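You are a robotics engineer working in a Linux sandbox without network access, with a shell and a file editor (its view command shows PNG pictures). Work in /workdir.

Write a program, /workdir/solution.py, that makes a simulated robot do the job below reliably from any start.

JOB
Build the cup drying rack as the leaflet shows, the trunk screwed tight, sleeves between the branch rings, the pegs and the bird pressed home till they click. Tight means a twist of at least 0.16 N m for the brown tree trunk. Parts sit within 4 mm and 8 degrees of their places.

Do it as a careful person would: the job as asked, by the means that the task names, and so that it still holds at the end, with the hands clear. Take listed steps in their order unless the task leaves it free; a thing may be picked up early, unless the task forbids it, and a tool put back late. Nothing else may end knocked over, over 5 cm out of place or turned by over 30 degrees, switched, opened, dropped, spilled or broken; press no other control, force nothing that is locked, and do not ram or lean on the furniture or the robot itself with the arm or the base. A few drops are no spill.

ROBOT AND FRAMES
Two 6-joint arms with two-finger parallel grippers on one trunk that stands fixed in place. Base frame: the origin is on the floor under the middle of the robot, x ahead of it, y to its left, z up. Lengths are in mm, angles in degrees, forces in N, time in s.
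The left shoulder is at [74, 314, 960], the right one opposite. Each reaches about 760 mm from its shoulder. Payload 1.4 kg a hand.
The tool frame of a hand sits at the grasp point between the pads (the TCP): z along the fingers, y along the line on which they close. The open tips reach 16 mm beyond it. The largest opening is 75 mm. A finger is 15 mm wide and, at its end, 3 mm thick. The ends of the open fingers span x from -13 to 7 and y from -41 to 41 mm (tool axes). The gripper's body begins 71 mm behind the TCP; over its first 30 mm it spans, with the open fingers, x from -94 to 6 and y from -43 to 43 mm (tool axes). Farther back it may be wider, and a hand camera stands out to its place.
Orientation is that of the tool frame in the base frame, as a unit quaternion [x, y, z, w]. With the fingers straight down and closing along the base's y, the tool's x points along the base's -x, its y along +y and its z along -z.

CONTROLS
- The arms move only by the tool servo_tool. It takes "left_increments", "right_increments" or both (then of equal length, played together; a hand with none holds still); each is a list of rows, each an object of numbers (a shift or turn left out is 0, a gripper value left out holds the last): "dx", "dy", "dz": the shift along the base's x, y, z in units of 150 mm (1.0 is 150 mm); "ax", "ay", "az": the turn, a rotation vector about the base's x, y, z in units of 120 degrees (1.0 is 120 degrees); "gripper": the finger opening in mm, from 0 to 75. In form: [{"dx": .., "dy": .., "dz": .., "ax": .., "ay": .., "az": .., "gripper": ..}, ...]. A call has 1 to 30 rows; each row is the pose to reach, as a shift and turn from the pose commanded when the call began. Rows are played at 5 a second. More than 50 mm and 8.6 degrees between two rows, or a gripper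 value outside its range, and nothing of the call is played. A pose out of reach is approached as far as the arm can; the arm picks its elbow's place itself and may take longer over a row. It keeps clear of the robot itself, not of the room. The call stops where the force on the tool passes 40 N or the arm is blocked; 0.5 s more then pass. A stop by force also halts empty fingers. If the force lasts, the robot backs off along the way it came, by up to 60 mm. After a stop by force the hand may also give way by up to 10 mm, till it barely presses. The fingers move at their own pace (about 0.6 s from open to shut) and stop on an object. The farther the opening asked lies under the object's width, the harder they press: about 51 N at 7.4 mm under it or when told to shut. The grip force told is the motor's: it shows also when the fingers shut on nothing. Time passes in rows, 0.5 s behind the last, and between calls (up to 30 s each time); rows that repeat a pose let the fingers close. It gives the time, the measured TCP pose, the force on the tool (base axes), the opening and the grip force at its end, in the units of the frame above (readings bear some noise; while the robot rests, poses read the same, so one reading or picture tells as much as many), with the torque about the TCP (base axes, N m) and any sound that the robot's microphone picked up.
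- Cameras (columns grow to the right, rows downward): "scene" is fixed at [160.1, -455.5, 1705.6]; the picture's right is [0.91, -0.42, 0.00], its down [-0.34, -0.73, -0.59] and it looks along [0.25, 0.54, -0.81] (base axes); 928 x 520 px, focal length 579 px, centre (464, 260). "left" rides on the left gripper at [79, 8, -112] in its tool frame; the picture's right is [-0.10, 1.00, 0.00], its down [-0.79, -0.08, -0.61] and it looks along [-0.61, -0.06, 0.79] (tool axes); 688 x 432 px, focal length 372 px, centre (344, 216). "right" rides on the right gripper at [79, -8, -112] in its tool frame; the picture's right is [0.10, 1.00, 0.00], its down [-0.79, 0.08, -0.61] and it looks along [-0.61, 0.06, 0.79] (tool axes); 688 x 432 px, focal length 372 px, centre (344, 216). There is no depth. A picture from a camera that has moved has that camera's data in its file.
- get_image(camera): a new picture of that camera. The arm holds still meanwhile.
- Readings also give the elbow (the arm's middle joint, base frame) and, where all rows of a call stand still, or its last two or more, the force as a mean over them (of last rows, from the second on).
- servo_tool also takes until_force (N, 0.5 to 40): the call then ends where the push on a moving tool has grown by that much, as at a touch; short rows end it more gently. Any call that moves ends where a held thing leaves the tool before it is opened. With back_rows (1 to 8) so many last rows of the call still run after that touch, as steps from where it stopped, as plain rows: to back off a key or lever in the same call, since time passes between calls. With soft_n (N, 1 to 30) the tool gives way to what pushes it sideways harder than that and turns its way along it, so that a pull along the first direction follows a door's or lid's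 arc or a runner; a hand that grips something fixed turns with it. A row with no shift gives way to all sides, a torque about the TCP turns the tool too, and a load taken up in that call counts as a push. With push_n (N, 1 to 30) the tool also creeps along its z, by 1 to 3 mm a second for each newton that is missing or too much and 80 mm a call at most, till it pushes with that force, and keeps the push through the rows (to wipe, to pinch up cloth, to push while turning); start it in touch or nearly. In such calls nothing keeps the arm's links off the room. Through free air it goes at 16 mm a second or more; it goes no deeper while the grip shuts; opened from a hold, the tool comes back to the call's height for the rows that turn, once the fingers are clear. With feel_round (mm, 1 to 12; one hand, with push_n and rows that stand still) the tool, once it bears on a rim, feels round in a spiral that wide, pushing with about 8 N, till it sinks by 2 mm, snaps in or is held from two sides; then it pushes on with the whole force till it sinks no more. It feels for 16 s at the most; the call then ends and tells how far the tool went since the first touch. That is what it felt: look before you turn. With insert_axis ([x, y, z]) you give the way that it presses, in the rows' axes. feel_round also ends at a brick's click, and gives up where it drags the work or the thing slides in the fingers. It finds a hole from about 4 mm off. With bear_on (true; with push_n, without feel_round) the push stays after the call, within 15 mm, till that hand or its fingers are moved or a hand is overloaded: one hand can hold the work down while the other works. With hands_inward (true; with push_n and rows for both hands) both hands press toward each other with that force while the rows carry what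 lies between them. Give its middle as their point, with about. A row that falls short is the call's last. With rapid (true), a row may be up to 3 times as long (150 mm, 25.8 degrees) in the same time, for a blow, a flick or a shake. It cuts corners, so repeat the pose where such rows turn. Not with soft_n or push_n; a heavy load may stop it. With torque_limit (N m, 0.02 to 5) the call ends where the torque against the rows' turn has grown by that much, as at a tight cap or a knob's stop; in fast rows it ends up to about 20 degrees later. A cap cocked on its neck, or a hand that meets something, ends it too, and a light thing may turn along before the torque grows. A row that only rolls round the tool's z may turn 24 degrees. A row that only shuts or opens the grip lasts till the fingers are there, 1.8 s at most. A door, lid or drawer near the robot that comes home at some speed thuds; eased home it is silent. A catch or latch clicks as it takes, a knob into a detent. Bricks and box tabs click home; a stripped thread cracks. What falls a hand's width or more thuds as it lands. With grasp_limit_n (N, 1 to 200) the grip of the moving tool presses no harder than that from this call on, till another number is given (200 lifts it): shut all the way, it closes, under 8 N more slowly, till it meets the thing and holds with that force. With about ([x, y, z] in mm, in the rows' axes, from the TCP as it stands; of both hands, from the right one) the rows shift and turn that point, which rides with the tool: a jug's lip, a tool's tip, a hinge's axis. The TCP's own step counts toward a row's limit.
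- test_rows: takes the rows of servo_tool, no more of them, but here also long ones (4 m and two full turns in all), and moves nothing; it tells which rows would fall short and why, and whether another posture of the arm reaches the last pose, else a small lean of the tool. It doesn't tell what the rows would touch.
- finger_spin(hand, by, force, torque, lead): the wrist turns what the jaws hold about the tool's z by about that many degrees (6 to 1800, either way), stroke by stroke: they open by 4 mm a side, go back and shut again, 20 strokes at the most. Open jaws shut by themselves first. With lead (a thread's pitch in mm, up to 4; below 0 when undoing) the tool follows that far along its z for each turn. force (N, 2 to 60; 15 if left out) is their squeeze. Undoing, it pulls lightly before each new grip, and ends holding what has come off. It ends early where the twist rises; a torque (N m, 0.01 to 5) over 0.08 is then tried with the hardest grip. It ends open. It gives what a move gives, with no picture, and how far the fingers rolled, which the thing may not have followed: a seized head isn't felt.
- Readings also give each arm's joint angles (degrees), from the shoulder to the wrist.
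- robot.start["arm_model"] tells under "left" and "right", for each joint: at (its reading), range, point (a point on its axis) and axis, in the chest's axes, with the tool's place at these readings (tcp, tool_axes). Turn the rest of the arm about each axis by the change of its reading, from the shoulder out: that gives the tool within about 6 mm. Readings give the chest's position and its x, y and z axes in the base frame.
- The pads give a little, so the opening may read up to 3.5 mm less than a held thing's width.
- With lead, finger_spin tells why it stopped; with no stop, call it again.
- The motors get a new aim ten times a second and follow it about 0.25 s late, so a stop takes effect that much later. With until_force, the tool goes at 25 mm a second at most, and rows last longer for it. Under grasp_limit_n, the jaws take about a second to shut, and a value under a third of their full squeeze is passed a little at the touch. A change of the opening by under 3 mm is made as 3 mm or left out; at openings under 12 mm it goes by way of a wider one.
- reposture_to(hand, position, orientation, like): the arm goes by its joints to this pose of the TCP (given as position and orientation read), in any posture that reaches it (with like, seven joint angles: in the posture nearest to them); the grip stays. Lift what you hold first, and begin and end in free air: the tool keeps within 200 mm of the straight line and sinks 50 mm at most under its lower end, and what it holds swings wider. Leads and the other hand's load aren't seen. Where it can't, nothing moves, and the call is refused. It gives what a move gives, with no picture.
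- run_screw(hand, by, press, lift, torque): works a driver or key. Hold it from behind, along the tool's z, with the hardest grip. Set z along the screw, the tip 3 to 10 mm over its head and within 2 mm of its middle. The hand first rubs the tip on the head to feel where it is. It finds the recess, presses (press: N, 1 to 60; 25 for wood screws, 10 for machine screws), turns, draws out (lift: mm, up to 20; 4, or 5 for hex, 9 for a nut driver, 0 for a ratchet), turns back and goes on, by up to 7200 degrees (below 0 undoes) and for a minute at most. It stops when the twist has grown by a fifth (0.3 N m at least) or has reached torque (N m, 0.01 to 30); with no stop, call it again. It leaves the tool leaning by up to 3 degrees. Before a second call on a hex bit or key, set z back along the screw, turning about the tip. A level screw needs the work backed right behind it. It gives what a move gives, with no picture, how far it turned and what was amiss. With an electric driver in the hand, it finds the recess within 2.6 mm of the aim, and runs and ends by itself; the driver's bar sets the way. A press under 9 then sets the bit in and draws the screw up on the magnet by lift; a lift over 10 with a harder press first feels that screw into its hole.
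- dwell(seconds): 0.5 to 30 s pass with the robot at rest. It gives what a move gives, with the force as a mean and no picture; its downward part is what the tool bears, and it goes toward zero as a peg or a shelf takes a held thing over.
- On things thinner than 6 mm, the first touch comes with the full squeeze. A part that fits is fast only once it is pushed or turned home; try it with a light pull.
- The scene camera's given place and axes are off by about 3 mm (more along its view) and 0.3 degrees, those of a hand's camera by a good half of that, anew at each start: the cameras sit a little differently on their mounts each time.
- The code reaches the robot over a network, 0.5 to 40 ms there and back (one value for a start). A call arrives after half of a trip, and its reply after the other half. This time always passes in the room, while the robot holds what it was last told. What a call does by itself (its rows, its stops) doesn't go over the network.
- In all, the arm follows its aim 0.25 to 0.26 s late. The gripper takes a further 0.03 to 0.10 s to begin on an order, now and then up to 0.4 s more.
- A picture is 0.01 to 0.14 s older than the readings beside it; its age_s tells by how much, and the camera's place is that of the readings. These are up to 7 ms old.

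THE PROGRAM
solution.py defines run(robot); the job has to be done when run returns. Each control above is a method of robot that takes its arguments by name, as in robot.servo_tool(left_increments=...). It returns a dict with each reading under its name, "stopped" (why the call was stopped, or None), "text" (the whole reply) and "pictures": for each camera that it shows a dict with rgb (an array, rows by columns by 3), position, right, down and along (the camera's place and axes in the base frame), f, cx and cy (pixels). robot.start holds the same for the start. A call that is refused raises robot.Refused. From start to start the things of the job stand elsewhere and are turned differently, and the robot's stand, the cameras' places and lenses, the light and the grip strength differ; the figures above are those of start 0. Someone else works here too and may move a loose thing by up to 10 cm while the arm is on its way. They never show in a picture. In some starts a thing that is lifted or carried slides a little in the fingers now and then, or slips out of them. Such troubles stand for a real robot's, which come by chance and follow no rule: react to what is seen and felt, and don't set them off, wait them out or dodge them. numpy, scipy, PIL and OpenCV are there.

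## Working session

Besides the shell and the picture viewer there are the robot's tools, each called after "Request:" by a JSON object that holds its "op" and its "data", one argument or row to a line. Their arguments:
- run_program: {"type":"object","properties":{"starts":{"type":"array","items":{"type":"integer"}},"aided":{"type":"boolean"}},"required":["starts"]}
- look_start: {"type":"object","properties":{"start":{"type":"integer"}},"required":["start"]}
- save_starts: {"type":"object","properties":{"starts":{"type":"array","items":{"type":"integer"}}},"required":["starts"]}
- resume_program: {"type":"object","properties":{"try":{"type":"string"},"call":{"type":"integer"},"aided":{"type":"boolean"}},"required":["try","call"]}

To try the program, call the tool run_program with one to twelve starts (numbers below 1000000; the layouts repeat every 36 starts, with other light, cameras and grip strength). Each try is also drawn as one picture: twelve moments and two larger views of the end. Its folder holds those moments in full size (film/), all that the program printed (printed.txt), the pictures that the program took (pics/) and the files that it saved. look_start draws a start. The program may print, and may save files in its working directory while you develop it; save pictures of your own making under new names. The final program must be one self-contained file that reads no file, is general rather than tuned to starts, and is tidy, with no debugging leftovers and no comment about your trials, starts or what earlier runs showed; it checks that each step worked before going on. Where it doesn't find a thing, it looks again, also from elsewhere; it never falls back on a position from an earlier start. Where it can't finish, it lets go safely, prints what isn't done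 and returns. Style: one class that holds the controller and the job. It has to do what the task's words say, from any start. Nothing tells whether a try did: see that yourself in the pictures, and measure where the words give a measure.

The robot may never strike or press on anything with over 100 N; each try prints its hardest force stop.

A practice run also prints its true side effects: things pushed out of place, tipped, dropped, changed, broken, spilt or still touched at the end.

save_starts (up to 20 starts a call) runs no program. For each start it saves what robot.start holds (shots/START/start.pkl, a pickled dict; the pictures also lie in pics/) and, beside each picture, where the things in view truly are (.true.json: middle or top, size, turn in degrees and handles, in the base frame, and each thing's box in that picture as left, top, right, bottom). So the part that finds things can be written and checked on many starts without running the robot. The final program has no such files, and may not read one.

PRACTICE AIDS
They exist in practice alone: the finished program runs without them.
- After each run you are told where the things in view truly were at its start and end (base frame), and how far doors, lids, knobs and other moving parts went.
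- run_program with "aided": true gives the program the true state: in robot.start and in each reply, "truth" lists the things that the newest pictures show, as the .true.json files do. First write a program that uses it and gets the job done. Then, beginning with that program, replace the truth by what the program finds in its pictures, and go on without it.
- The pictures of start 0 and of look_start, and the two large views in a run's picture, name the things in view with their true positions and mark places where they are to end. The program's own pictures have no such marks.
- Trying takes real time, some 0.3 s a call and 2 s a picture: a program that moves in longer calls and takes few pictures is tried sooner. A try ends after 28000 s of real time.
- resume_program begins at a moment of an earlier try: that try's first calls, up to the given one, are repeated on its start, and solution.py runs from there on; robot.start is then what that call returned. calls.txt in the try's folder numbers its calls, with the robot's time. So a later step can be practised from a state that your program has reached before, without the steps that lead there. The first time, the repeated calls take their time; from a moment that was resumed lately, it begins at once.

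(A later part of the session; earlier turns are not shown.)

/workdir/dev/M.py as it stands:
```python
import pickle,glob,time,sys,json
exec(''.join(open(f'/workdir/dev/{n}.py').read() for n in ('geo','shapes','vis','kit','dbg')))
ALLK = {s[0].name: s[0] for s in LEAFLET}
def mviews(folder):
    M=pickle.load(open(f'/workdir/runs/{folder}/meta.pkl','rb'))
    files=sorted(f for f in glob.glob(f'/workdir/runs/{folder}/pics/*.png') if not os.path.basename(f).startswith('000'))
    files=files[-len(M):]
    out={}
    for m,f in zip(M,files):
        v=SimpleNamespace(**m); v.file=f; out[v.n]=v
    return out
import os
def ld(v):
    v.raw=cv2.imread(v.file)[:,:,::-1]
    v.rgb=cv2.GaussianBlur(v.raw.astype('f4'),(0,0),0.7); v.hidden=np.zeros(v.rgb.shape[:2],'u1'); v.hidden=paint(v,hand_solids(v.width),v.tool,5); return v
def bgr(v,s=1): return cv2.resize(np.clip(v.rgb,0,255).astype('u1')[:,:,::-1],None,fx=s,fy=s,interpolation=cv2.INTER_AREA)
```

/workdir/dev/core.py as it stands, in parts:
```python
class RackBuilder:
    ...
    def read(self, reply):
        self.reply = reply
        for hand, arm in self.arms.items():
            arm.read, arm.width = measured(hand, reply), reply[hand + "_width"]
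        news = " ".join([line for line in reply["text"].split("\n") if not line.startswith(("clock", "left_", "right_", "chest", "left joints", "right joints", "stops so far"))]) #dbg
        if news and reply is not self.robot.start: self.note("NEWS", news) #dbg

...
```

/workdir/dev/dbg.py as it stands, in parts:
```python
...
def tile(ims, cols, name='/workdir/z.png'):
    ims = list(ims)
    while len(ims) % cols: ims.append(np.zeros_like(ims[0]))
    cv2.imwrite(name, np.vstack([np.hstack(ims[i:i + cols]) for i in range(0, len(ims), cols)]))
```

Request:
{"op": "run_program", "data": {
  "starts": [11,16,4,14,2,19,5,7]
}}

```text
start 11: the program ran to its end; ended at 1287 s after 733 calls; force stops 0; side effects: none; picture: runs/036_start11/film.png
truly, at the start (base frame, mm): green rack base middle [490.0, 31.0, 763.0], turned -83.0 degrees; white plate hoop middle [456.0, 360.0, 784.0], turned -90.0 degrees; white plate hoop middle [456.0, 320.0, 784.0], turned -90.0 degrees; white plate hoop middle [456.0, 280.0, 784.0], turned -90.0 degrees; white plate hoop middle [456.0, 240.0, 784.0], turned -90.0 degrees; blue spoon holder middle [432.0, -187.0, 775.0], turned 88.0 degrees; large green branch ring middle [626.0, -207.0, 762.0], turned 88.0 degrees; brown trunk sleeve middle [492.0, -306.0, 759.0], turned 165.0 degrees; medium orange branch ring middle [524.0, -199.0, 762.0], turned 88.0 degrees; brown trunk sleeve middle [474.0, -348.0, 759.0], turned 88.0 degrees; small pink branch ring middle [548.0, -305.0, 762.0], turned -99.0 degrees; short yellow peg middle [576.0, 375.0, 780.0], turned 90.0 degrees; short yellow peg middle [576.0, 325.0, 780.0], turned 90.0 degrees; short yellow peg middle [576.0, 275.0, 780.0], turned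 90.0 degrees; short yellow peg middle [576.0, 225.0, 780.0], turned 90.0 degrees; tall teal peg middle [626.0, 375.0, 803.0], turned 90.0 degrees
truly, at the end (base frame, mm): green rack base middle [426.0, 26.0, 763.0], turned 40.0 degrees; white plate hoop middle [340.0, -47.0, 788.0], turned -140.0 degrees; white plate hoop middle [381.0, -12.0, 788.0], turned -140.0 degrees; white plate hoop middle [402.0, 5.0, 788.0], turned -140.0 degrees; white plate hoop middle [361.0, -30.0, 788.0], turned -140.0 degrees; blue spoon holder middle [468.0, -3.0, 779.0], turned 105.0 degrees; large green branch ring middle [414.0, 63.0, 858.0], turned 130.0 degrees; brown trunk sleeve middle [413.0, 62.0, 903.0], turned -148.0 degrees; medium orange branch ring middle [414.0, 62.0, 892.0], turned 131.0 degrees; brown trunk sleeve middle [414.0, 62.0, 869.0], turned 142.0 degrees; small pink branch ring middle [414.0, 62.0, 926.0], turned -49.0 degrees; short yellow peg middle [467.0, 86.0, 784.0], turned 22.0 degrees; short yellow peg middle [492.0, 55.0, 784.0], turned 55.0 degrees; short yellow peg middle [518.0, 25.0, 784.0], turned 53.0 degrees; short yellow peg middle [441.0, 116.0, 784.0], turned 75.0 degrees; tall teal peg middle [499.0, 113.0, 807.0], turned 56.0 degrees
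seated 20 calls 733 real 1308

start 16: the program ran to its end; ended at 1315 s after 750 calls; force stops 1, the hardest at 40 N; side effects: none; picture: runs/036_start16/film.png
truly, at the start (base frame, mm): green rack base middle [416.0, -79.0, 763.0], turned -146.0 degrees; white plate hoop middle [351.0, 257.0, 784.0], turned -90.0 degrees; white plate hoop middle [350.0, 217.0, 784.0], turned -90.0 degrees; white plate hoop middle [350.0, 177.0, 784.0], turned -90.0 degrees; white plate hoop middle [350.0, 137.0, 784.0], turned -90.0 degrees; blue spoon holder middle [319.0, -300.0, 775.0], turned 90.0 degrees; large green branch ring middle [528.0, -326.0, 762.0], turned 171.0 degrees; brown trunk sleeve middle [366.0, -405.0, 759.0], turned 90.0 degrees; medium orange branch ring middle [412.0, -310.0, 762.0], turned 90.0 degrees; brown trunk sleeve middle [366.0, -460.0, 759.0], turned 90.0 degrees; small pink branch ring middle [436.0, -430.0, 762.0], turned 90.0 degrees; short yellow peg middle [471.0, 272.0, 780.0], turned 90.0 degrees; short yellow peg middle [470.0, 222.0, 780.0], turned 90.0 degrees; short yellow peg middle [470.0, 172.0, 780.0], turned 90.0 degrees; short yellow peg middle [470.0, 122.0, 780.0], turned 90.0 degrees; tall teal peg middle [521.0, 272.0, 803.0], turned 90.0 degrees
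truly, at the end (base frame, mm): green rack base middle [333.0, -75.0, 763.0], turned 31.0 degrees; white plate hoop middle [307.0, -92.0, 788.0], turned -149.0 degrees; white plate hoop middle [284.0, -105.0, 788.0], turned -149.0 degrees; white plate hoop middle [261.0, -120.0, 788.0], turned -149.0 degrees; white plate hoop middle [238.0, -133.0, 788.0], turned -149.0 degrees; blue spoon holder middle [369.0, -108.0, 779.0], turned 123.0 degrees; large green branch ring middle [326.0, -37.0, 858.0], turned -132.0 degrees; brown trunk sleeve middle [326.0, -37.0, 903.0], turned 152.0 degrees; medium orange branch ring middle [327.0, -37.0, 892.0], turned 123.0 degrees; brown trunk sleeve middle [327.0, -37.0, 869.0], turned 166.0 degrees; small pink branch ring middle [327.0, -38.0, 926.0], turned 123.0 degrees; short yellow peg middle [424.0, -90.0, 784.0], turned 44.0 degrees; short yellow peg middle [403.0, -56.0, 784.0], turned 54.0 degrees; short yellow peg middle [362.0, 12.0, 784.0], turned 48.0 degrees; short yellow peg middle [383.0, -22.0, 784.0], turned 29.0 degrees; tall teal peg middle [460.0, -68.0, 807.0], turned 50.0 degrees
GAVE UP 19 the base was not found
seated 20 calls 750 real 1333

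start 4: the program ran to its end; ended at 1187 s after 685 calls; force stops 0; side effects: none; picture: runs/036_start4/film.png
truly, at the start (base frame, mm): green rack base middle [360.0, 2.0, 763.0], turned -2.0 degrees; white plate hoop middle [309.0, 336.0, 784.0], turned -98.0 degrees; white plate hoop middle [304.0, 297.0, 784.0], turned -98.0 degrees; white plate hoop middle [298.0, 257.0, 784.0], turned -98.0 degrees; white plate hoop middle [292.0, 217.0, 784.0], turned -98.0 degrees; blue spoon holder middle [278.0, -214.0, 775.0], turned 80.0 degrees; large green branch ring middle [469.0, -283.0, 762.0], turned 178.0 degrees; brown trunk sleeve middle [306.0, -326.0, 759.0], turned 80.0 degrees; medium orange branch ring middle [368.0, -241.0, 762.0], turned 80.0 degrees; brown trunk sleeve middle [296.0, -380.0, 759.0], turned 80.0 degrees; small pink branch ring middle [370.0, -363.0, 762.0], turned 80.0 degrees; short yellow peg middle [430.0, 333.0, 780.0], turned 82.0 degrees; short yellow peg middle [423.0, 284.0, 780.0], turned 82.0 degrees; short yellow peg middle [416.0, 235.0, 780.0], turned 82.0 degrees; short yellow peg middle [408.0, 185.0, 780.0], turned 82.0 degrees; tall teal peg middle [480.0, 326.0, 803.0], turned 82.0 degrees
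truly, at the end (base frame, mm): green rack base middle [369.0, -9.0, 763.0], turned 38.0 degrees; white plate hoop middle [323.0, -44.0, 788.0], turned -143.0 degrees; white plate hoop middle [344.0, -28.0, 788.0], turned -142.0 degrees; white plate hoop middle [280.0, -77.0, 788.0], turned -142.0 degrees; white plate hoop middle [301.0, -60.0, 788.0], turned -142.0 degrees; blue spoon holder middle [409.0, -38.0, 779.0], turned 99.0 degrees; large green branch ring middle [358.0, 29.0, 858.0], turned -142.0 degrees; brown trunk sleeve middle [306.0, -326.0, 759.0], turned 80.0 degrees; medium orange branch ring middle [358.0, 29.0, 872.0], turned 128.0 degrees; brown trunk sleeve middle [296.0, -380.0, 759.0], turned 80.0 degrees; small pink branch ring middle [358.0, 29.0, 886.0], turned 128.0 degrees; short yellow peg middle [388.0, 82.0, 784.0], turned 43.0 degrees; short yellow peg middle [461.0, -14.0, 784.0], turned 48.0 degrees; short yellow peg middle [437.0, 18.0, 784.0], turned 54.0 degrees; short yellow peg middle [412.0, 50.0, 784.0], turned 24.0 degrees; tall teal peg middle [470.0, 44.0, 807.0], turned 39.0 degrees
GAVE UP 15 the base was not found
GAVE UP 17 the base was not found
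seated 20 calls 685 real 1188

start 14: the program ran to its end; ended at 1453 s after 873 calls; force stops 0; side effects: none; picture: runs/036_start14/film.png
truly, at the start (base frame, mm): green rack base middle [459.0, 124.0, 763.0], turned 105.0 degrees; white plate hoop middle [406.0, 460.0, 784.0], turned -90.0 degrees; white plate hoop middle [406.0, 420.0, 784.0], turned -90.0 degrees; white plate hoop middle [406.0, 380.0, 784.0], turned -90.0 degrees; white plate hoop middle [406.0, 340.0, 784.0], turned -90.0 degrees; blue spoon holder middle [367.0, -96.0, 775.0], turned 89.0 degrees; large green branch ring middle [562.0, -115.0, 762.0], turned 89.0 degrees; brown trunk sleeve middle [412.0, -202.0, 759.0], turned 89.0 degrees; medium orange branch ring middle [460.0, -108.0, 762.0], turned 89.0 degrees; brown trunk sleeve middle [411.0, -257.0, 759.0], turned 89.0 degrees; small pink branch ring middle [477.0, -209.0, 762.0], turned -144.0 degrees; short yellow peg middle [526.0, 475.0, 780.0], turned 90.0 degrees; short yellow peg middle [526.0, 425.0, 780.0], turned 90.0 degrees; short yellow peg middle [526.0, 375.0, 780.0], turned 90.0 degrees; short yellow peg middle [526.0, 325.0, 780.0], turned 90.0 degrees; tall teal peg middle [576.0, 475.0, 803.0], turned 90.0 degrees
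truly, at the end (base frame, mm): green rack base middle [393.0, 120.0, 763.0], turned 50.0 degrees; white plate hoop middle [320.0, 34.0, 788.0], turned -130.0 degrees; white plate hoop middle [337.0, 55.0, 788.0], turned -130.0 degrees; white plate hoop middle [355.0, 75.0, 788.0], turned -130.0 degrees; white plate hoop middle [373.0, 96.0, 788.0], turned -130.0 degrees; blue spoon holder middle [421.0, -156.0, 775.0], turned 77.0 degrees; large green branch ring middle [374.0, 154.0, 858.0], turned 149.0 degrees; medium orange branch ring middle [375.0, 154.0, 892.0], turned 143.0 degrees; short yellow peg middle [454.0, 160.0, 784.0], turned 57.0 degrees; short yellow peg middle [484.0, 134.0, 784.0], turned 65.0 degrees; brown tree trunk middle [375.0, 154.0, 852.0], turned 134.0 degrees; red bird middle [355.0, -204.0, 766.0], turned -121.0 degrees; purple tray middle [471.0, 400.0, 753.0], turned -90.0 degrees; black tray middle [471.0, -173.0, 754.0], turned -91.0 degrees
GAVE UP 13 the base was not found
GAVE UP 19 a pose is out of the right arm's reach
seated 20 calls 873 real 1413

start 2: the program ran to its end; ended at 1022 s after 575 calls; force stops 0; side effects: dryer large crown is still touched; picture: runs/036_start2/film.png
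truly, at the start (base frame, mm): green rack base middle [440.0, -49.0, 763.0], turned -179.0 degrees; white plate hoop middle [406.0, 260.0, 784.0], turned -90.0 degrees; white plate hoop middle [406.0, 220.0, 784.0], turned -90.0 degrees; white plate hoop middle [406.0, 180.0, 784.0], turned -90.0 degrees; white plate hoop middle [406.0, 140.0, 784.0], turned -90.0 degrees; blue spoon holder middle [342.0, -283.0, 775.0], turned 89.0 degrees; large green branch ring middle [537.0, -301.0, 762.0], turned 89.0 degrees; brown trunk sleeve middle [374.0, -380.0, 759.0], turned -86.0 degrees; medium orange branch ring middle [435.0, -294.0, 762.0], turned 89.0 degrees; brown trunk sleeve middle [386.0, -444.0, 759.0], turned 89.0 degrees; small pink branch ring middle [462.0, -404.0, 762.0], turned -176.0 degrees; short yellow peg middle [526.0, 275.0, 780.0], turned 90.0 degrees; short yellow peg middle [526.0, 225.0, 780.0], turned 90.0 degrees; short yellow peg middle [526.0, 175.0, 780.0], turned 90.0 degrees; short yellow peg middle [526.0, 125.0, 780.0], turned 90.0 degrees; tall teal peg middle [576.0, 275.0, 803.0], turned 90.0 degrees
truly, at the end (base frame, mm): green rack base middle [367.0, -65.0, 763.0], turned 33.0 degrees; white plate hoop middle [341.0, -82.0, 788.0], turned -147.0 degrees; white plate hoop middle [319.0, -97.0, 788.0], turned -147.0 degrees; white plate hoop middle [272.0, -127.0, 789.0], turned -147.0 degrees; white plate hoop middle [296.0, -111.0, 788.0], turned -147.0 degrees; blue spoon holder middle [342.0, -283.0, 775.0], turned 89.0 degrees; large green branch ring middle [377.0, -118.0, 1021.0], turned 118.0 degrees; brown trunk sleeve middle [374.0, -380.0, 759.0], turned -86.0 degrees; medium orange branch ring middle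 [435.0, -294.0, 762.0], turned 89.0 degrees; brown trunk sleeve middle [386.0, -444.0, 759.0], turned 89.0 degrees; small pink branch ring middle [462.0, -404.0, 762.0], turned -176.0 degrees; short yellow peg middle [437.0, -44.0, 784.0], turned 53.0 degrees; short yellow peg middle [415.0, -10.0, 784.0], turned 16.0 degrees; short yellow peg middle [393.0, 23.0, 784.0], turned 52.0 degrees; short yellow peg middle [458.0, -78.0, 784.0], turned 66.0 degrees; tall teal peg middle [472.0, -21.0, 807.0], turned 57.0 degrees
GAVE UP 13 the right arm stopped short (out of reach)
GAVE UP 14 the right arm stopped short (out of reach)
CRASH 575 RuntimeError('the right arm stopped short (out of reach)')
seated 14 calls 575 real 981

start 19: the program ran to its end; ended at 1550 s after 946 calls; force stops 0; side effects: none; picture: runs/036_start19/film.png
truly, at the start (base frame, mm): green rack base middle [520.0, 53.0, 763.0], turned -2.0 degrees; white plate hoop middle [463.0, 434.0, 784.0], turned -97.0 degrees; white plate hoop middle [458.0, 395.0, 784.0], turned -97.0 degrees; blue spoon holder middle [425.0, -135.0, 775.0], turned 88.0 degrees; large green branch ring middle [619.0, -158.0, 762.0], turned 88.0 degrees; brown trunk sleeve middle [468.0, -242.0, 759.0], turned 88.0 degrees; medium orange branch ring middle [517.0, -149.0, 762.0], turned 88.0 degrees; brown trunk sleeve middle [466.0, -297.0, 759.0], turned 88.0 degrees; small pink branch ring middle [537.0, -270.0, 762.0], turned 88.0 degrees; short yellow peg middle [584.0, 435.0, 780.0], turned 83.0 degrees; short yellow peg middle [578.0, 385.0, 780.0], turned 83.0 degrees; short yellow peg middle [572.0, 336.0, 780.0], turned 83.0 degrees; short yellow peg middle [566.0, 286.0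, 780.0], turned 83.0 degrees; tall teal peg middle [633.0, 429.0, 803.0], turned 83.0 degrees; tall teal peg middle [627.0, 380.0, 803.0], turned 83.0 degrees; tall teal peg middle [622.0, 330.0, 803.0], turned 83.0 degrees
truly, at the end (base frame, mm): green rack base middle [446.0, 80.0, 763.0], turned 49.0 degrees; white plate hoop middle [373.0, -5.0, 788.0], turned -130.0 degrees; white plate hoop middle [391.0, 15.0, 788.0], turned -131.0 degrees; white plate hoop middle [408.0, 36.0, 788.0], turned -131.0 degrees; white plate hoop middle [426.0, 56.0, 788.0], turned -131.0 degrees; blue spoon holder middle [421.0, -136.0, 775.0], turned 85.0 degrees; large green branch ring middle [428.0, 114.0, 858.0], turned 139.0 degrees; medium orange branch ring middle [428.0, 114.0, 892.0], turned 140.0 degrees; brown trunk sleeve middle [428.0, 114.0, 869.0], turned 135.0 degrees; small pink branch ring middle [538.0, -272.0, 762.0], turned 91.0 degrees; short yellow peg middle [507.0, 120.0, 784.0], turned 56.0 degrees; short yellow peg middle [537.0, 94.0, 784.0], turned 54.0 degrees; tall teal peg middle [474.0, 204.0, 807.0], turned 52.0 degrees; tall teal peg middle [504.0, 178.0, 807.0], turned 59.0 degrees; brown tree trunk middle [428.0, 114.0, 852.0], turned 135.0 degrees; red bird middle [404.0, -221.0, 766.0], turned 157.0 degrees
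GAVE UP 13 the base was not found
GAVE UP 18 the base was not found
GAVE UP 19 a pose is out of the right arm's reach
seated 20 calls 946 real 1644

start 5: the program ran to its end; ended at 1287 s after 741 calls; force stops 0; side effects: none; picture: runs/036_start5/film.png
truly, at the start (base frame, mm): green rack base middle [364.0, 64.0, 763.0], turned -160.0 degrees; white plate hoop middle [288.0, 400.0, 784.0], turned -89.0 degrees; white plate hoop middle [288.0, 360.0, 784.0], turned -89.0 degrees; white plate hoop middle [289.0, 320.0, 784.0], turned -89.0 degrees; white plate hoop middle [290.0, 280.0, 784.0], turned -89.0 degrees; blue spoon holder middle [281.0, -131.0, 775.0], turned 88.0 degrees; large green branch ring middle [475.0, -152.0, 762.0], turned 88.0 degrees; brown trunk sleeve middle [324.0, -237.0, 759.0], turned 88.0 degrees; medium orange branch ring middle [373.0, -144.0, 762.0], turned 88.0 degrees; brown trunk sleeve middle [322.0, -292.0, 759.0], turned 88.0 degrees; small pink branch ring middle [393.0, -265.0, 762.0], turned 88.0 degrees; short yellow peg middle [407.0, 417.0, 780.0], turned 91.0 degrees; short yellow peg middle [408.0, 367.0, 780.0], turned 91.0 degrees; short yellow peg middle [409.0, 317.0, 780.0], turned 91.0 degrees; short yellow peg middle [410.0, 267.0, 780.0], turned 91.0 degrees; tall teal peg middle [457.0, 417.0, 803.0], turned 91.0 degrees
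truly, at the end (base frame, mm): green rack base middle [397.0, 84.0, 763.0], turned 49.0 degrees; white plate hoop middle [324.0, -1.0, 788.0], turned -131.0 degrees; white plate hoop middle [342.0, 20.0, 788.0], turned -131.0 degrees; white plate hoop middle [377.0, 60.0, 788.0], turned -131.0 degrees; white plate hoop middle [359.0, 40.0, 788.0], turned -131.0 degrees; blue spoon holder middle [442.0, 63.0, 779.0], turned 92.0 degrees; large green branch ring middle [379.0, 118.0, 858.0], turned 153.0 degrees; brown trunk sleeve middle [379.0, 118.0, 869.0], turned 82.0 degrees; medium orange branch ring middle [380.0, 118.0, 892.0], turned 140.0 degrees; brown trunk sleeve middle [379.0, 118.0, 903.0], turned 87.0 degrees; small pink branch ring middle [380.0, 118.0, 926.0], turned 140.0 degrees; short yellow peg middle [398.0, 176.0, 784.0], turned 50.0 degrees; short yellow peg middle [428.0, 149.0, 784.0], turned 23.0 degrees; short yellow peg middle [489.0, 97.0, 784.0], turned 65.0 degrees; short yellow peg middle [459.0, 123.0, 784.0], turned 66.0 degrees; tall teal peg middle [456.0, 181.0, 807.0], turned 55.0 degrees
seated 20 calls 741 real 1274

start 7: the program ran to its end; ended at 1299 s after 774 calls; force stops 0; side effects: none; picture: runs/036_start7/film.png
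truly, at the start (base frame, mm): green rack base middle [409.0, 72.0, 763.0], turned 163.0 degrees; white plate hoop middle [363.0, 413.0, 784.0], turned -89.0 degrees; white plate hoop middle [364.0, 373.0, 784.0], turned -89.0 degrees; white plate hoop middle [364.0, 333.0, 784.0], turned -89.0 degrees; white plate hoop middle [365.0, 293.0, 784.0], turned -89.0 degrees; blue spoon holder middle [323.0, -121.0, 775.0], turned 83.0 degrees; large green branch ring middle [515.0, -158.0, 762.0], turned 83.0 degrees; brown trunk sleeve middle [357.0, -231.0, 759.0], turned 83.0 degrees; medium orange branch ring middle [414.0, -142.0, 762.0], turned 83.0 degrees; brown trunk sleeve middle [329.0, -301.0, 759.0], turned 13.0 degrees; small pink branch ring middle [424.0, -264.0, 762.0], turned 83.0 degrees; short yellow peg middle [483.0, 429.0, 780.0], turned 91.0 degrees; short yellow peg middle [484.0, 379.0, 780.0], turned 91.0 degrees; short yellow peg middle [484.0, 329.0, 780.0], turned 91.0 degrees; short yellow peg middle [485.0, 279.0, 780.0], turned 91.0 degrees; tall teal peg middle [533.0, 430.0, 803.0], turned 91.0 degrees
truly, at the end (base frame, mm): green rack base middle [378.0, 88.0, 763.0], turned 48.0 degrees; white plate hoop middle [303.0, 5.0, 788.0], turned -132.0 degrees; white plate hoop middle [320.0, 25.0, 788.0], turned -133.0 degrees; white plate hoop middle [339.0, 45.0, 788.0], turned -132.0 degrees; white plate hoop middle [357.0, 65.0, 788.0], turned -133.0 degrees; blue spoon holder middle [423.0, 66.0, 779.0], turned 95.0 degrees; large green branch ring middle [361.0, 123.0, 858.0], turned 148.0 degrees; brown trunk sleeve middle [361.0, 123.0, 869.0], turned 131.0 degrees; medium orange branch ring middle [361.0, 123.0, 892.0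], turned 137.0 degrees; brown trunk sleeve middle [361.0, 122.0, 903.0], turned 69.0 degrees; small pink branch ring middle [361.0, 122.0, 926.0], turned 137.0 degrees; short yellow peg middle [410.0, 153.0, 784.0], turned 20.0 degrees; short yellow peg middle [469.0, 99.0, 784.0], turned 53.0 degrees; short yellow peg middle [440.0, 126.0, 784.0], turned 66.0 degrees; tall teal peg middle [498.0, 130.0, 807.0], turned 52.0 degrees; tall teal peg middle [468.0, 157.0, 807.0], turned 61.0 degrees
GAVE UP 19 the base was not found
seated 20 calls 774 real 1354
```

```bash
cd /workdir/runs; for s in 11 16 4 14 2 19 5 7; do echo "== $s: MISS $(grep -c MISS 036_start$s/log.txt) SLID $(grep -c SLID 036_start$s/log.txt)"; grep -E "TROUBLE|GAVE|set down|MISS" 036_start$s/log.txt | cut -c1-90 | awk '{printf "%s | ", $0} END {print ""}' | sed 's/  */ /g; s/TROUBLE //g' | cut -c1-1500; done
```

```text
== 11: MISS 5 SLID 2
 69 set down [392.6 -4.3 768.5] [392.65 -0.65 765. ] | 288 the teal peg was not where it had been | 368 MISS teal peg 0 | 414 MISS hoop 0 | 424 MISS hoop 1 | 436 MISS hoop 2 | 605 MISS sleeve 0 | 
== 16: MISS 6 SLID 2
 154 MISS yellow peg 0 | 376 MISS hoop 0 | 446 MISS hoop 0 | 458 MISS hoop 1 | 478 MISS hoop 2 | 621 MISS sleeve 0 | 722 the right arm stopped short (stopped in row 1 (right hand): the force on the | 735 the base was not found | 749 the base was not found | 749 GAVE UP 19 | 
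== 4: MISS 4 SLID 2
 272 MISS teal peg 0 | 329 MISS teal peg 0 | 472 MISS holder 0 | 492 MISS holder 1 | 539 the right arm stopped short (out of reach) | 553 the base was not found | 567 the base was not found | 567 GAVE UP 15 | 597 the right arm stopped short (out of reach) | 612 the base was not found | 626 the base was not found | 626 GAVE UP 17 | 
== 14: MISS 11 SLID 2
 62 set down [374.5 79.9 765.7] [374.58 80.32 765. ] | 352 MISS teal peg 0 | 490 the holder was not where it had been | 518 MISS holder 0 | 530 MISS holder 1 | 547 MISS holder 2 | 559 MISS holder 3 | 576 MISS holder 4 | 587 MISS holder 5 | 597 MISS holder 6 | 606 MISS holder 7 | 620 MISS holder 8 | 636 MISS holder 9 | 637 the holder would not go in | 650 the base was not found | 650 GAVE UP 13 | 654 set down [ 400.9 -148.7 750.5] [ 403.63 -148.41 754.19] | 688 the fingers missed the sleeve | 734 the fingers missed the orange ring | 847 a pose is out of the right arm's reach | 854 a pose is out of the right arm's reach | 860 a pose is out of the right arm's reach | 867 a pose is out of the right arm's reach | 872 a pose is out of the right arm's reach | 872 GAVE UP 19 | 
== 2: MISS 5 SLID 0
 65 set down [ 342.2 -114.3 766. ] [ 344.24 -112.25 765. ] | 167 MISS yellow peg 0 | 261 MISS yellow peg 0 | 340 the teal peg was not where it had been | 468 MISS hoop 0 | 479 MISS hoop 1 | 496 a pose is out of the left arm's reach | 526 MISS hoop 0 | 543 a pose is out of the left arm's reach | 546 the right arm stopped short (out of reach) | 547 the right arm stopped short (out of reach) | 549 the right arm stopped short (out of reach) | 553 the right arm stopped short (out of reach) | 553 GAVE UP 13 | 562 the right arm stopped short (out of reach) | 565 the right arm stopped short (out of reach) | 568 the right arm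 stopped short (out of reach) | 571 the right arm stopped short (out of reach) | 574 the right arm stopped short (out of reach) | 574 GAVE UP 14 | 
== 19: MISS 19 SLID 4
 62 set down [429.6 44.2 767.3] [428.03 43.16 765. ] | 95 MISS trunk 0 | 96 a pose is out of the right arm's reach | 103 set down [431. 39.9 770.7] [430.07 40.13 765. ] | 230 MISS yellow peg 0 | 332 MISS teal peg 0 | 347 MISS teal peg 1 | 382 MISS teal peg 0 | 424 MISS teal peg 0 | 465 MISS teal peg 0 | 500 MISS hoop 0 | 611 MISS holder 0 | 622 MISS holder 1 | 637 MISS holder 2 | 647 MISS holder 3 | 661 MISS holder 4 | 671 MISS holder 5 | 687 MISS holder 6 | 699 MISS holder 7 | 716 MISS holder 8 | 726 MISS holder 9 | 727 the holder would not go in | 740 the base was not found | 754 the base was not found | 754 GAVE UP 13 | 758 set down [ 430.6 -135.6 751.4] [ 432.27 -135.96 755.68] | 814 MISS sleeve 0 | 894 a pose is out of the right arm's reach | 908 the base was not found | 922 the base was not found | 922 GAVE UP 18 | 926 set down [ 540.5 -276.4 756.2] [ 539.56 -275.65 757.62] | 928 a pose is out of the right arm's reach | 932 a pose is out of the right arm's reach | 937 a pose is out of the right arm's reach | 941 a pose is out of the right arm's reach | 945 a pose is out of the right arm's reach | 945 GAVE UP 19 | 
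== 5: MISS 4 SLID 2
 85 set down [373.2 41.6 766.4] [373.27 40.47 765. ] | 409 MISS hoop 0 | 478 MISS hoop 0 | 570 MISS green ring 0 | 616 MISS sleeve 0 | 
== 7: MISS 7 SLID 3
 63 set down [370.7 43.5 767.7] [369.23 44.29 765. ] | 436 MISS hoop 0 | 472 MISS hoop 0 | 550 MISS green ring 0 | 561 MISS green ring 1 | 576 MISS green ring 2 | 586 MISS green ring 3 | 603 MISS green ring 4 | 744 a pose is out of the right arm's reach | 759 the base was not found | 773 the base was not found | 773 GAVE UP 19 | 
```

View /workdir/runs/036_start11/film.png

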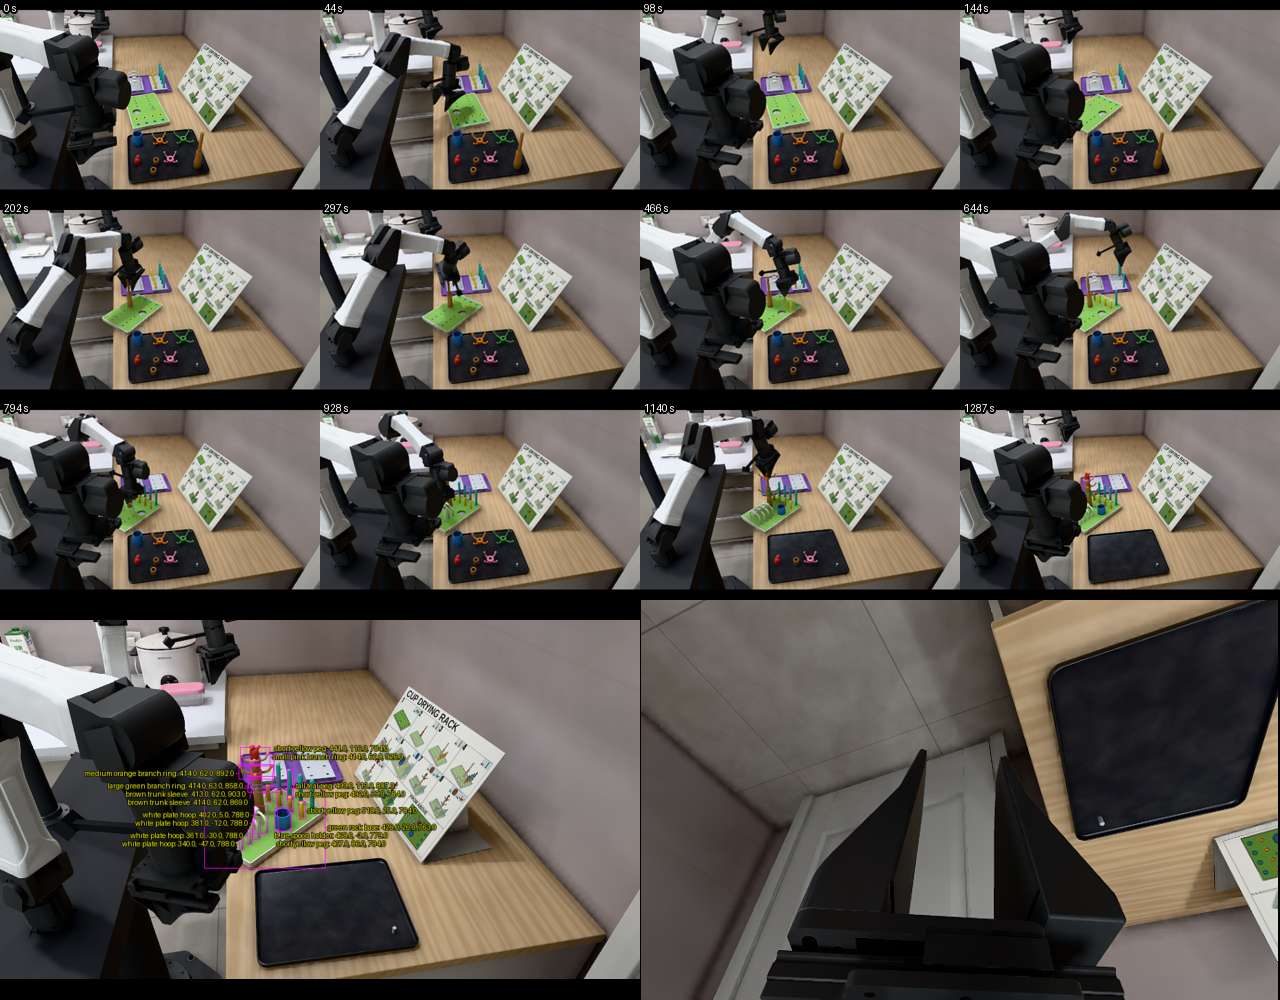

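```bash
cd /workdir/runs; sh(){ awk -v a=$2 -v b=$3 '$1>=a && $1<=b' 036_start$1/log.txt | grep -v CHECKPOINT | sed 's/  */ /g' | cut -c1-${4:-190}; echo; }; sh 4 533 539; sh 2 484 497 150; sh 2 536 547 200; sh 7 736 745; sh 14 840 854; sh 19 94 97;  sh 19 886 894
```

```text
 535 CHECK green ring 0.84/308 [ 1. -0.1 -0.6] lean 0.3 yaw 0.8 click False base 1.00/33 tru 0.97/114 by [ 1.4 1.2 1. 0. 0. -0.1]
 535 take sleeve [ 315. -328. 749.] worth 10.6 tilt 20 [ -6. 11. 148. 1. -1. -1.]
 537 seen 0.89/97 [ 0.1 0.8 -1.3 -0. -1.1 0. ]
 539 NEWS right hand out of reach, approached as far as the arm can: row 1 (row 1: the arm would meet the robot's body; short by 4.0 mm and 0.0 degrees)
 539 STOP lead [-0.5 4.5 1.6 -5.2 -1.2 -0.3] [-0.1, 1.7, 1.7]
 539 TROUBLE the right arm stopped short (out of reach)

 484 at [-83.6 -5.7 10.4] lean 0.9 held 0.88/178 wide 0.93/187 by [-0.2 0.1 -0. 0.1 0.1 -0.3] sw -0.1 base 0.94/110 by [-0. -0.1 -0.2 -0. -0.1 -0.1]
 487 lined up in 3 [-0.4 -0.2 0.1] from 2.1 [[-0.5, 0.1, nan], [0.2, nan, nan], [0.0, nan, nan]]
 488 dropped [-84.4 1.2 -2. ]
 491 at [-83.9 1.7 -9. ] lean 1.7 held 0.85/169 wide 0.82/165 by [ 0.6 0.6 0.6 0.4 -0.3 0.5] sw -0.2 base 0.98/98 by [ 0.5 0.2 -0.5 0. -0.1 0. ]
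 491 IN hoop attempt 2 bias [ 1.7 -1.1 -9. ]
 496 CHECK hoop 0.97/224 [0.6 0.2 0.2] lean 0.5 yaw 0.0 click False base 0.99/115 by [-0.1 -1.2 0.8 -0.2 -0. 0.1]
 496 take hoop [425. 175. 748.] worth 9.9 tilt 10 [-18. 34. 99. 38. -3. -17.]
 496 TROUBLE a pose is out of the left arm's reach

 538 at [-112. 1.1 -9.1] lean 0.9 held 0.84/158 wide 0.86/162 by [-0.1 -0.5 -0.8 0. 0.1 0.1] sw -0.1 base 1.00/56 by [ 0.9 0.2 -0.2 0. -0.1 0. ]
 538 IN hoop attempt 1 bias [ 1.1 0. -9.1]
 543 CHECK hoop 0.94/222 [-0.2 -0. 0.9] lean 1.8 yaw -0.1 click False base 1.00/82 by [-0.2 -1.1 0.9 -0.1 -0.1 0.3]
 543 take holder [ 349. -292. 749.] worth 10.9 tilt 10 [ 1. 19. 128. 23. 0. 1.]
 543 TROUBLE a pose is out of the left arm's reach
 546 NEWS right hand out of reach, approached as far as the arm can: row 7 (row 7: the arm would meet the other arm; short by 30.0 mm and 5.0 degrees)
 546 STOP lead [33. 6.2 2.2 -4.1 1.5 3.6] [-0.3, 0.1, 2.5]
 546 TROUBLE the right arm stopped short (out of reach)
 547 NEWS right hand out of reach, approached as far as the arm can: row 2 (row 2: the arm would meet the other arm; short by 4.0 mm and 1.0 degrees)
 547 STOP lead [-0. 0. -0.1 0. -0. 0. ] [0.4, -0.2, 2.0]
 547 TROUBLE the right arm stopped short (out of reach)

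 738 at [ 14. 35.9 159.1] lean 1.0 held 0.70/111 wide 0.69/109 by [ 0.1 -0. 0. -0. -0.2 0.2] sw 0.2 base 0.89/17 tru 0.00/0 gre 0.56/75 sle 0.95/39 ora 0.93/266 sle 0.66/61 by [-2.6 -0.5 -0.
 738 IN pink ring attempt 0 bias [ -0. 0.1 -12.9]
 740 lowered to [ 14.8 37.2 147.8] want 146.0 [4.2, 6.1, 2.6]
 744 CHECK pink ring 0.78/238 [-0.7 -0.8 1.8] lean 0.6 yaw -0.5 click False base 0.93/14 tru 0.00/0 gre 0.85/53 sle 0.00/0 ora 0.89/63 sle 0.72/21 by [ 1.1 1.1 0.3 -0.1 0.2 0.1]
 744 take bird [ 301. -233. 749.] worth -3.3 tilt 25 [ 22. 23. 131. 41. 20. 127.]
 744 TROUBLE a pose is out of the right arm's reach

 841 at [ 12.9 36. 153.8] lean 3.5 held 0.48/72 wide 0.48/70 by [-0.3 -0.1 0.1 0.1 0.2 -0.4] sw -0.3 base 0.83/25 tru 0.36/10 gre 0.18/46 sle 0.95/37 ora 0.92/244 sle 0.46/33 by [-2.4 -0.4 -
 841 IN pink ring attempt 0 bias [ 1.1 0. -18.2]
 843 lowered to [ 15. 36.4 147.8] want 146.0 [6.5, 8.3, 2.7]
 847 CHECK pink ring 0.74/225 [ 0.2 -0.3 2. ] lean 0.4 yaw 0.4 click False base 0.00/0 tru 0.00/0 gre 0.49/36 sle 0.00/0 ora 0.93/87 sle 0.57/17 by [ 0.7 -0.5 0.1 -0.1 0. -0. ]
 847 take bird [ 353. -202. 749.] worth 0.7 tilt 35 [ 29. 35. 114. 48. 32. 119.]
 847 TROUBLE a pose is out of the right arm's reach
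 852 search base 1.00 118 [386.72 123.61 764.55 -0.02 0.09 50.38]
 854 search base 1.00 128 [385.58 125.76 765.05 0.14 -0. 50.6 ]
 854 take bird [ 353. -202. 749.] worth 0.7 tilt 35 [ 29. 35. 114. 48. 32. 119.]
 854 TROUBLE a pose is out of the right arm's reach

 95 at [19.1 36.8 4.5] lean 4.3 held 0.79/99 wide 0.92/115 SLID by [ 9.1 1.3 -0.5 0.9 -5.7 -0.1] sw 0.0 base 1.00/181 by [-1.1 1.3 -1.1 0.1 0.2 0.1]
 95 MISS trunk 0
 96 TROUBLE a pose is out of the right arm's reach

 886 CHECK sleeve 0.72/83 [0.2 0.3 1.3] lean 0.8 yaw -0.1 click False base 0.00/0 tru 0.97/35 gre 0.53/65 sle 0.00/0 ora 0.70/140 by [ 3.1 -0.6 -0.7 -0.3 -0.3 0.2]
 886 take pink ring [ 544. -275. 749.] worth 0.7 tilt 30 [ 4. 43. 99. 8. 3. 6.]
 888 seen 0.95/292 [-1.1 4.1 0.4 0.2 0.3 -0.2]
 891 grip 26.6 off [-0.8 0.9 -0.8 -0.3 -0.3 -0.1] moved [ 0. -0.4 0.2]
 894 lifted held 0.91/142 wide 0.90/142 by [ 0.7 0.8 -0.4 0.3 0.2 -0.1] sw 0.6
 894 enter margin -3.3 [47. 54. 33. 63. -1. -2.]
 894 TROUBLE a pose is out of the right arm's reach
```

```bash
cd /workdir/runs; sh(){ awk -v a=$2 -v b=$3 '$1>=a && $1<=b' 036_start$1/log.txt | grep -v CHECKPOINT | sed 's/  */ /g' | cut -c1-${4:-190}; echo; }; sh 14 486 559 170; sh 19 594 637 170
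```

```text
 488 seen 0.00/0 [-0. 0. 0. 0. 0. 0.]
 490 TROUBLE the holder was not where it had been
 494 search base 1.00 140 [385.51 124.78 763.77 -0.26 0.05 50.61]
 494 take holder [ 401. -150. 749.] worth 10.4 tilt 20 [ 24. 27. 117. 16. -0. -1.]
 496 seen 0.89/166 [ 2.5 1.8 -2.8 0.4 -1.1 0. ]
 499 grip 38.8 off [-1.2 -0.8 -1. 0.1 0. 0.2] moved [-0.1 0. 0.3]
 502 lifted held 0.85/124 wide 0.85/123 by [ 0.4 1.2 -0.9 0.2 0.5 -0.2] sw 0.7
 502 enter margin 9.2 [48. 56. 62. 37. 1. 2.]
 504 at [ 17.8 -47.2 30.9] lean 4.6 held 0.69/101 wide 0.70/103 by [-0.9 0.2 0.4 0.2 0.7 0.1] sw -0.4 base 1.00/59 by [ 0.4 0.7 -0.1 -0.2 -0.2 -0.1]
 508 at [ 23. -49.4 11.1] lean 6.2 held 0.65/96 wide 0.64/95 by [ 0.2 -0. -0. -0.1 -0.1 0. ] sw -0.6 base 1.00/49 by [-0.5 -0.3 0.5 0. -0.1 -0.1]
 514 lined up in 6 [-0.5 -0.2 -0. ] from 2.9 [[-0.4, 0.0, nan], [-0.4, nan, nan], [-0.3, nan, nan], [-0.3, nan, nan], [-0.3, 0.1, nan], [-0.1, -0.2, nan]]
 515 dropped [ 15.8 -47.9 -2.6]
 516 dragged [ 13.8 -48.1 -5.6]
 518 at [ 17. -48.9 -5.5] lean 4.8 held 0.62/90 wide 0.62/90 by [ 1.7 0.3 -0.4 -0.2 -0.7 0. ] sw -1.3 base 1.00/19 by [ 0. 0. 0. -0. 0. -0.]
 518 MISS holder 0
 523 at [ 14. -48.5 3.8] lean 4.3 held 0.64/94 wide 0.61/90 by [-1.2 -1.5 0.3 -0.8 0.2 0.1] sw -0.3 base 0.98/41 by [ 0.2 -1.2 0.8 -0.1 -0.1 -0.1]
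 525 lined up in 2 [-0.1 0.6 0. ] from 3.8 [[-0.2, nan, -0.0], [0.1, nan, nan]]
 526 at [ 18.1 -48.7 4.8] lean 5.2 held 0.61/91 wide 0.58/85 by [ 0.1 -0. -0. -0. -0.1 -0.1] sw -0.4 base 1.00/36 by [-0.2 -0.1 0.1 -0. 0. 0.1]
 526 lined up in 0 [-0.2 0.4 0.2] from 0.4 []
 527 dropped [ 15.5 -47.5 -2.8]
 528 dragged [ 13.6 -47.5 -3.7]
 530 at [ 15.2 -47.7 -3.9] lean 4.3 held 0.61/89 wide 0.57/85 by [ 0.2 0.1 -0.1 0.1 0. 0.1] sw -0.4 base 0.95/19 by [ 0. 0. 0. -0. -0. -0.]
 530 MISS holder 1
 535 at [ 15.2 -46.8 5.7] lean 4.8 held 0.61/89 wide 0.55/82 by [-0.3 -0. 0.1 0.1 0.1 -0.1] sw -0.3 base 1.00/46 by [ 0.2 -1.1 -0.6 0. -0.1 -0.2]
 537 lined up in 2 [-0.5 -0.4 -0.1] from 3.7 [[0.3, -0.1, nan], [-0.1, nan, nan]]
 538 at [ 19.3 -47.3 6.9] lean 5.8 held 0.59/87 wide 0.58/87 by [-0.6 1.1 0.1 0.9 0.5 -0. ] sw -0.6 base 0.98/40 by [0.1 0.1 0.1 0. 0. 0.1]
 543 lined up in 5 [-0.4 -0.3 0.1] from 1.2 [[-0.2, 0.1, nan], [-0.2, nan, nan], [0.4, nan, nan], [0.2, nan, nan], [-0.1, nan, nan]]
 544 dropped [ 16.6 -48.2 0.2]
 545 dragged [ 12.8 -47.2 -3.4]
 547 at [ 14.5 -47.6 -2.9] lean 4.5 held 0.61/91 wide 0.59/88 by [ 0.1 -0.1 0. -0.1 -0. -0.1] sw -0.6 base 1.00/24 by [ 0. 0. -0. 0. 0. 0.]
 547 MISS holder 2
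 552 at [ 18.1 -50.6 14.2] lean 5.8 held 0.67/99 wide 0.64/94 by [ 0.1 0. 0. 0. -0.1 0.1] sw -0.7 base 1.00/55 by [-0.1 1.2 -0.3 0.2 0.2 -0.1]
 554 lined up in 2 [ 0.5 0.2 -0.1] from 3.9 [[0.3, 0.0, -0.2], [0.1, 0.0, nan]]
 555 at [ 21.1 -48.2 14.9] lean 6.4 held 0.63/93 wide 0.64/93 by [-0.1 0. 0. 0.1 0. 0. ] sw -0.6 base 1.00/51 by [-0.3 -0. 0.1 -0. 0. 0.2]
 555 lined up in 0 [0.5 0.1 0. ] from 0.5 []
 556 dropped [ 14.3 -47.6 -0.7]
 557 dragged [ 12. -47.7 -1.9]
 559 at [ 15.1 -49.2 -0.9] lean 4.5 held 0.63/92 wide 0.60/88 by [ 0.8 -1.1 -0.2 -0.9 -0.5 0. ] sw -0.4 base 1.00/32 by [-1.1 -0.6 -0.9 -0. 0. 0. ]
 559 MISS holder 3

 594 seen 0.87/174 [-1.5 2.2 -0.6 0.5 -0.8 -0. ]
 597 grip 38.9 off [ 1.1 -0.1 0.6 -0.1 0.3 0.1] moved [-0.2 -0. 0.3]
 600 lifted held 0.78/119 wide 0.78/118 by [-0.6 0.6 -0.5 -0.5 0.3 -0.1] sw 0.6
 600 enter margin 10.7 [39. 56. 64. 30. -0. -0.]
 602 at [ 16.5 -50.8 26.9] lean 5.0 held 0.63/95 wide 0.64/96 by [-0.4 -0.1 0.3 0.2 0.3 0.2] sw 0.0 base 1.00/59 by [ 0.9 3.5 0.4 0. -0.1 -0.5]
 606 at [ 19.2 -49.3 9.8] lean 5.4 held 0.62/95 wide 0.62/94 by [-0.4 0.4 0.1 0.4 0.2 0.2] sw -0.1 base 1.00/41 by [-0.7 -0.6 0.3 -0.1 -0.1 0.1]
 607 lined up in 1 [0.1 0.3 0. ] from 0.7 [[0.0, nan, nan]]
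 608 dropped [ 15.4 -48.9 -2. ]
 609 dragged [ 13.3 -49.4 -3.2]
 611 at [ 33.9 -53.9 -17.7] lean 7.9 held 0.34/52 wide 0.48/65 SLID by [17.2 6.2 -7.3 0.3 -4.2 0.3] sw -0.1 base 1.00/16 by [ 0. 0. 0. -0. -0. 0.]
 611 MISS holder 0
 616 at [ -0.5 -44.1 11.6] lean 1.6 held 0.38/52 wide 0.59/89 SLID by [-17.1 -6.2 8.8 -0.5 4.4 -0.1] sw -0.1 base 1.00/36 by [-0.3 -0.6 0.7 -0.1 -0.1 -0. ]
 617 lined up in 1 [0.4 0.3 0.2] from 21.5 [[0.1, 0.1, nan]]
 618 at [ 22. -49.3 18.3] lean 5.8 held 0.64/97 wide 0.64/97 by [ 0.3 -0.3 0.1 0.1 -0.1 -0.2] sw -0.3 base 1.00/51 by [-0.1 -0.5 -0. -0.2 0. -0.1]
 618 lined up in 0 [0.3 0. 0.3] from 0.3 []
 619 dropped [ 15.4 -47.4 -2.4]
 620 dragged [ 13.5 -47.6 -3.4]
 622 at [ 14.8 -47.8 -3.3] lean 3.8 held 0.55/84 wide 0.56/84 by [ 0.1 0.4 -0.2 0. -0. 0.2] sw -0.2 base 0.90/19 by [-0. 0. 0. 0. 0. -0.]
 622 MISS holder 1
 627 at [ 19.4 -51.1 7.5] lean 6.0 held 0.65/98 wide 0.65/98 by [-0.3 -0.3 0.2 0. 0.1 -0.1] sw -0.3 base 0.97/35 by [-0.3 1. -0.1 0.3 0.2 -0.2]
 633 lined up in 6 [-0.1 0.3 -0.2] from 2.2 [[-0.3, 0.3, nan], [-0.2, 0.0, nan], [-0.1, nan, nan], [0.3, -0.1, nan], [0.4, nan, nan], [0.0, -0.0, nan]]
 634 dropped [ 15.7 -47.6 -2.1]
 635 dragged [ 14.2 -47.5 -2.9]
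 637 at [ 15.7 -48.2 -3.1] lean 4.9 held 0.56/85 wide 0.55/83 by [ 0.3 0.3 -0.2 0. -0.1 -0. ] sw -0.3 base 0.95/18 by [-0. 0. 0. 0. -0. 0.]
 637 MISS holder 2
```

```bash
cd /workdir; cat > /tmp/t.py <<'EOF'
exec(open('/workdir/dev/M.py').read())
ims=[]
for f,ns in (('036_start14',(508,518,530)),('036_start19',(606,611,622))):
    V=mviews(f)
    for n in ns:
        v=ld(V[n]); im=cv2.imread(f'runs/{f}/o{n:04d}.jpg')
        ims.append(cv2.resize(im[130:432,190:520],None,fx=1.4,fy=1.4,interpolation=cv2.INTER_CUBIC))
tile(ims,3)
EOF
python3 /tmp/t.py; cd runs;  for s in 11 16 4 5 7; do grep -B7 "IN holder" 036_start$s/log.txt | grep -E "margin|dropped|dragged|IN| at " | sed 's/  */ /g' | cut -c1-75 | tr '\n' '|'; echo; done
```

```text
 545 enter margin 13.6 [38. 51. 70. 39. 0. 1.]| 547 at [ 14.5 -46. 26.3] lean 4.5 held 0.82/118 wide 0.82/118 by [ 0.1 0.2| 551 at [ 19.7 -50.1 8.6] lean 5.9 held 0.79/113 wide 0.81/117 by [ 0. -0.1| 553 dropped [ 15.7 -48.3 -2.4]| 554 dragged [ 13. -49. -3.7]| 556 at [ 16.3 -49. -8.7] lean 4.5 held 0.51/73 wide 0.61/84 by [-0.5 -0.1 | 556 IN holder attempt 0 bias [-2.4 0.7 -8.7]|
 550 at [ 22.6 -47.2 9.9] lean 6.4 held 0.83/113 wide 0.82/112 by [-0. -0. | 558 dropped [ 14.6 -47. -3.2]| 559 dragged [ 12. -46.1 -4.8]| 561 at [ 16.1 -47.5 -4.3] lean 4.7 held 0.77/104 wide 0.72/99 by [ 1. -0.1| 563 at [ 15.3 -47.7 -8.2] lean 4.1 held 0.50/68 wide 0.55/71 by [-1. 0.1 0| 563 IN holder attempt 0 bias [-1.3 -0.2 -8.2]|
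 492 at [ 16.1 -47.6 1.4] lean 2.3 held 0.74/98 wide 0.74/98 by [ 2.7 1.3 -| 497 at [ 19.8 -48. 9.1] lean 5.7 held 0.81/109 wide 0.81/108 by [ 1.8 0.8 | 501 dropped [ 13.8 -48.2 -3.7]| 502 dragged [ 10.5 -48.6 -7.2]| 504 at [ 13.3 -47.9 -10. ] lean 3.5 held 0.46/62 wide 0.52/65 by [ 1.1 0.7| 504 IN holder attempt 2 bias [ 0.7 -0.1 -10. ]|
 530 enter margin 11.0 [44. 54. 65. 41. 1. 1.]| 532 at [ 16.8 -48.6 28.3] lean 4.8 held 0.80/114 wide 0.74/106 by [-0. 0.1| 536 at [ 21.8 -49.4 11.5] lean 6.0 held 0.72/101 wide 0.72/101 by [ 0.3 -0| 538 dropped [ 16.1 -48.3 -7.3]| 539 dragged [ 13.5 -48. -12.7]| 541 at [ 17.5 -48. -13.4] lean 4.2 held 0.41/58 wide 0.47/62 by [-0.4 -0.2| 541 IN holder attempt 0 bias [ -3.4 -0.3 -13.4]|
 500 enter margin 13.3 [45. 52. 69. 39. -1. -2.]| 502 at [ 16.3 -52.7 27. ] lean 4.2 held 0.68/95 wide 0.72/102 by [-0.4 0.4| 506 at [ 17.9 -46.5 10. ] lean 5.3 held 0.71/99 wide 0.65/92 by [ 0.6 -0.4| 512 dropped [ 15.3 -48.9 -2.4]| 513 dragged [ 12.9 -48.6 -3.3]| 515 at [ 16.6 -49. -10.3] lean 4.3 held 0.44/62 wide 0.52/70 by [-0.3 -0.2| 515 IN holder attempt 0 bias [ -2.6 1. -10.3]|
```

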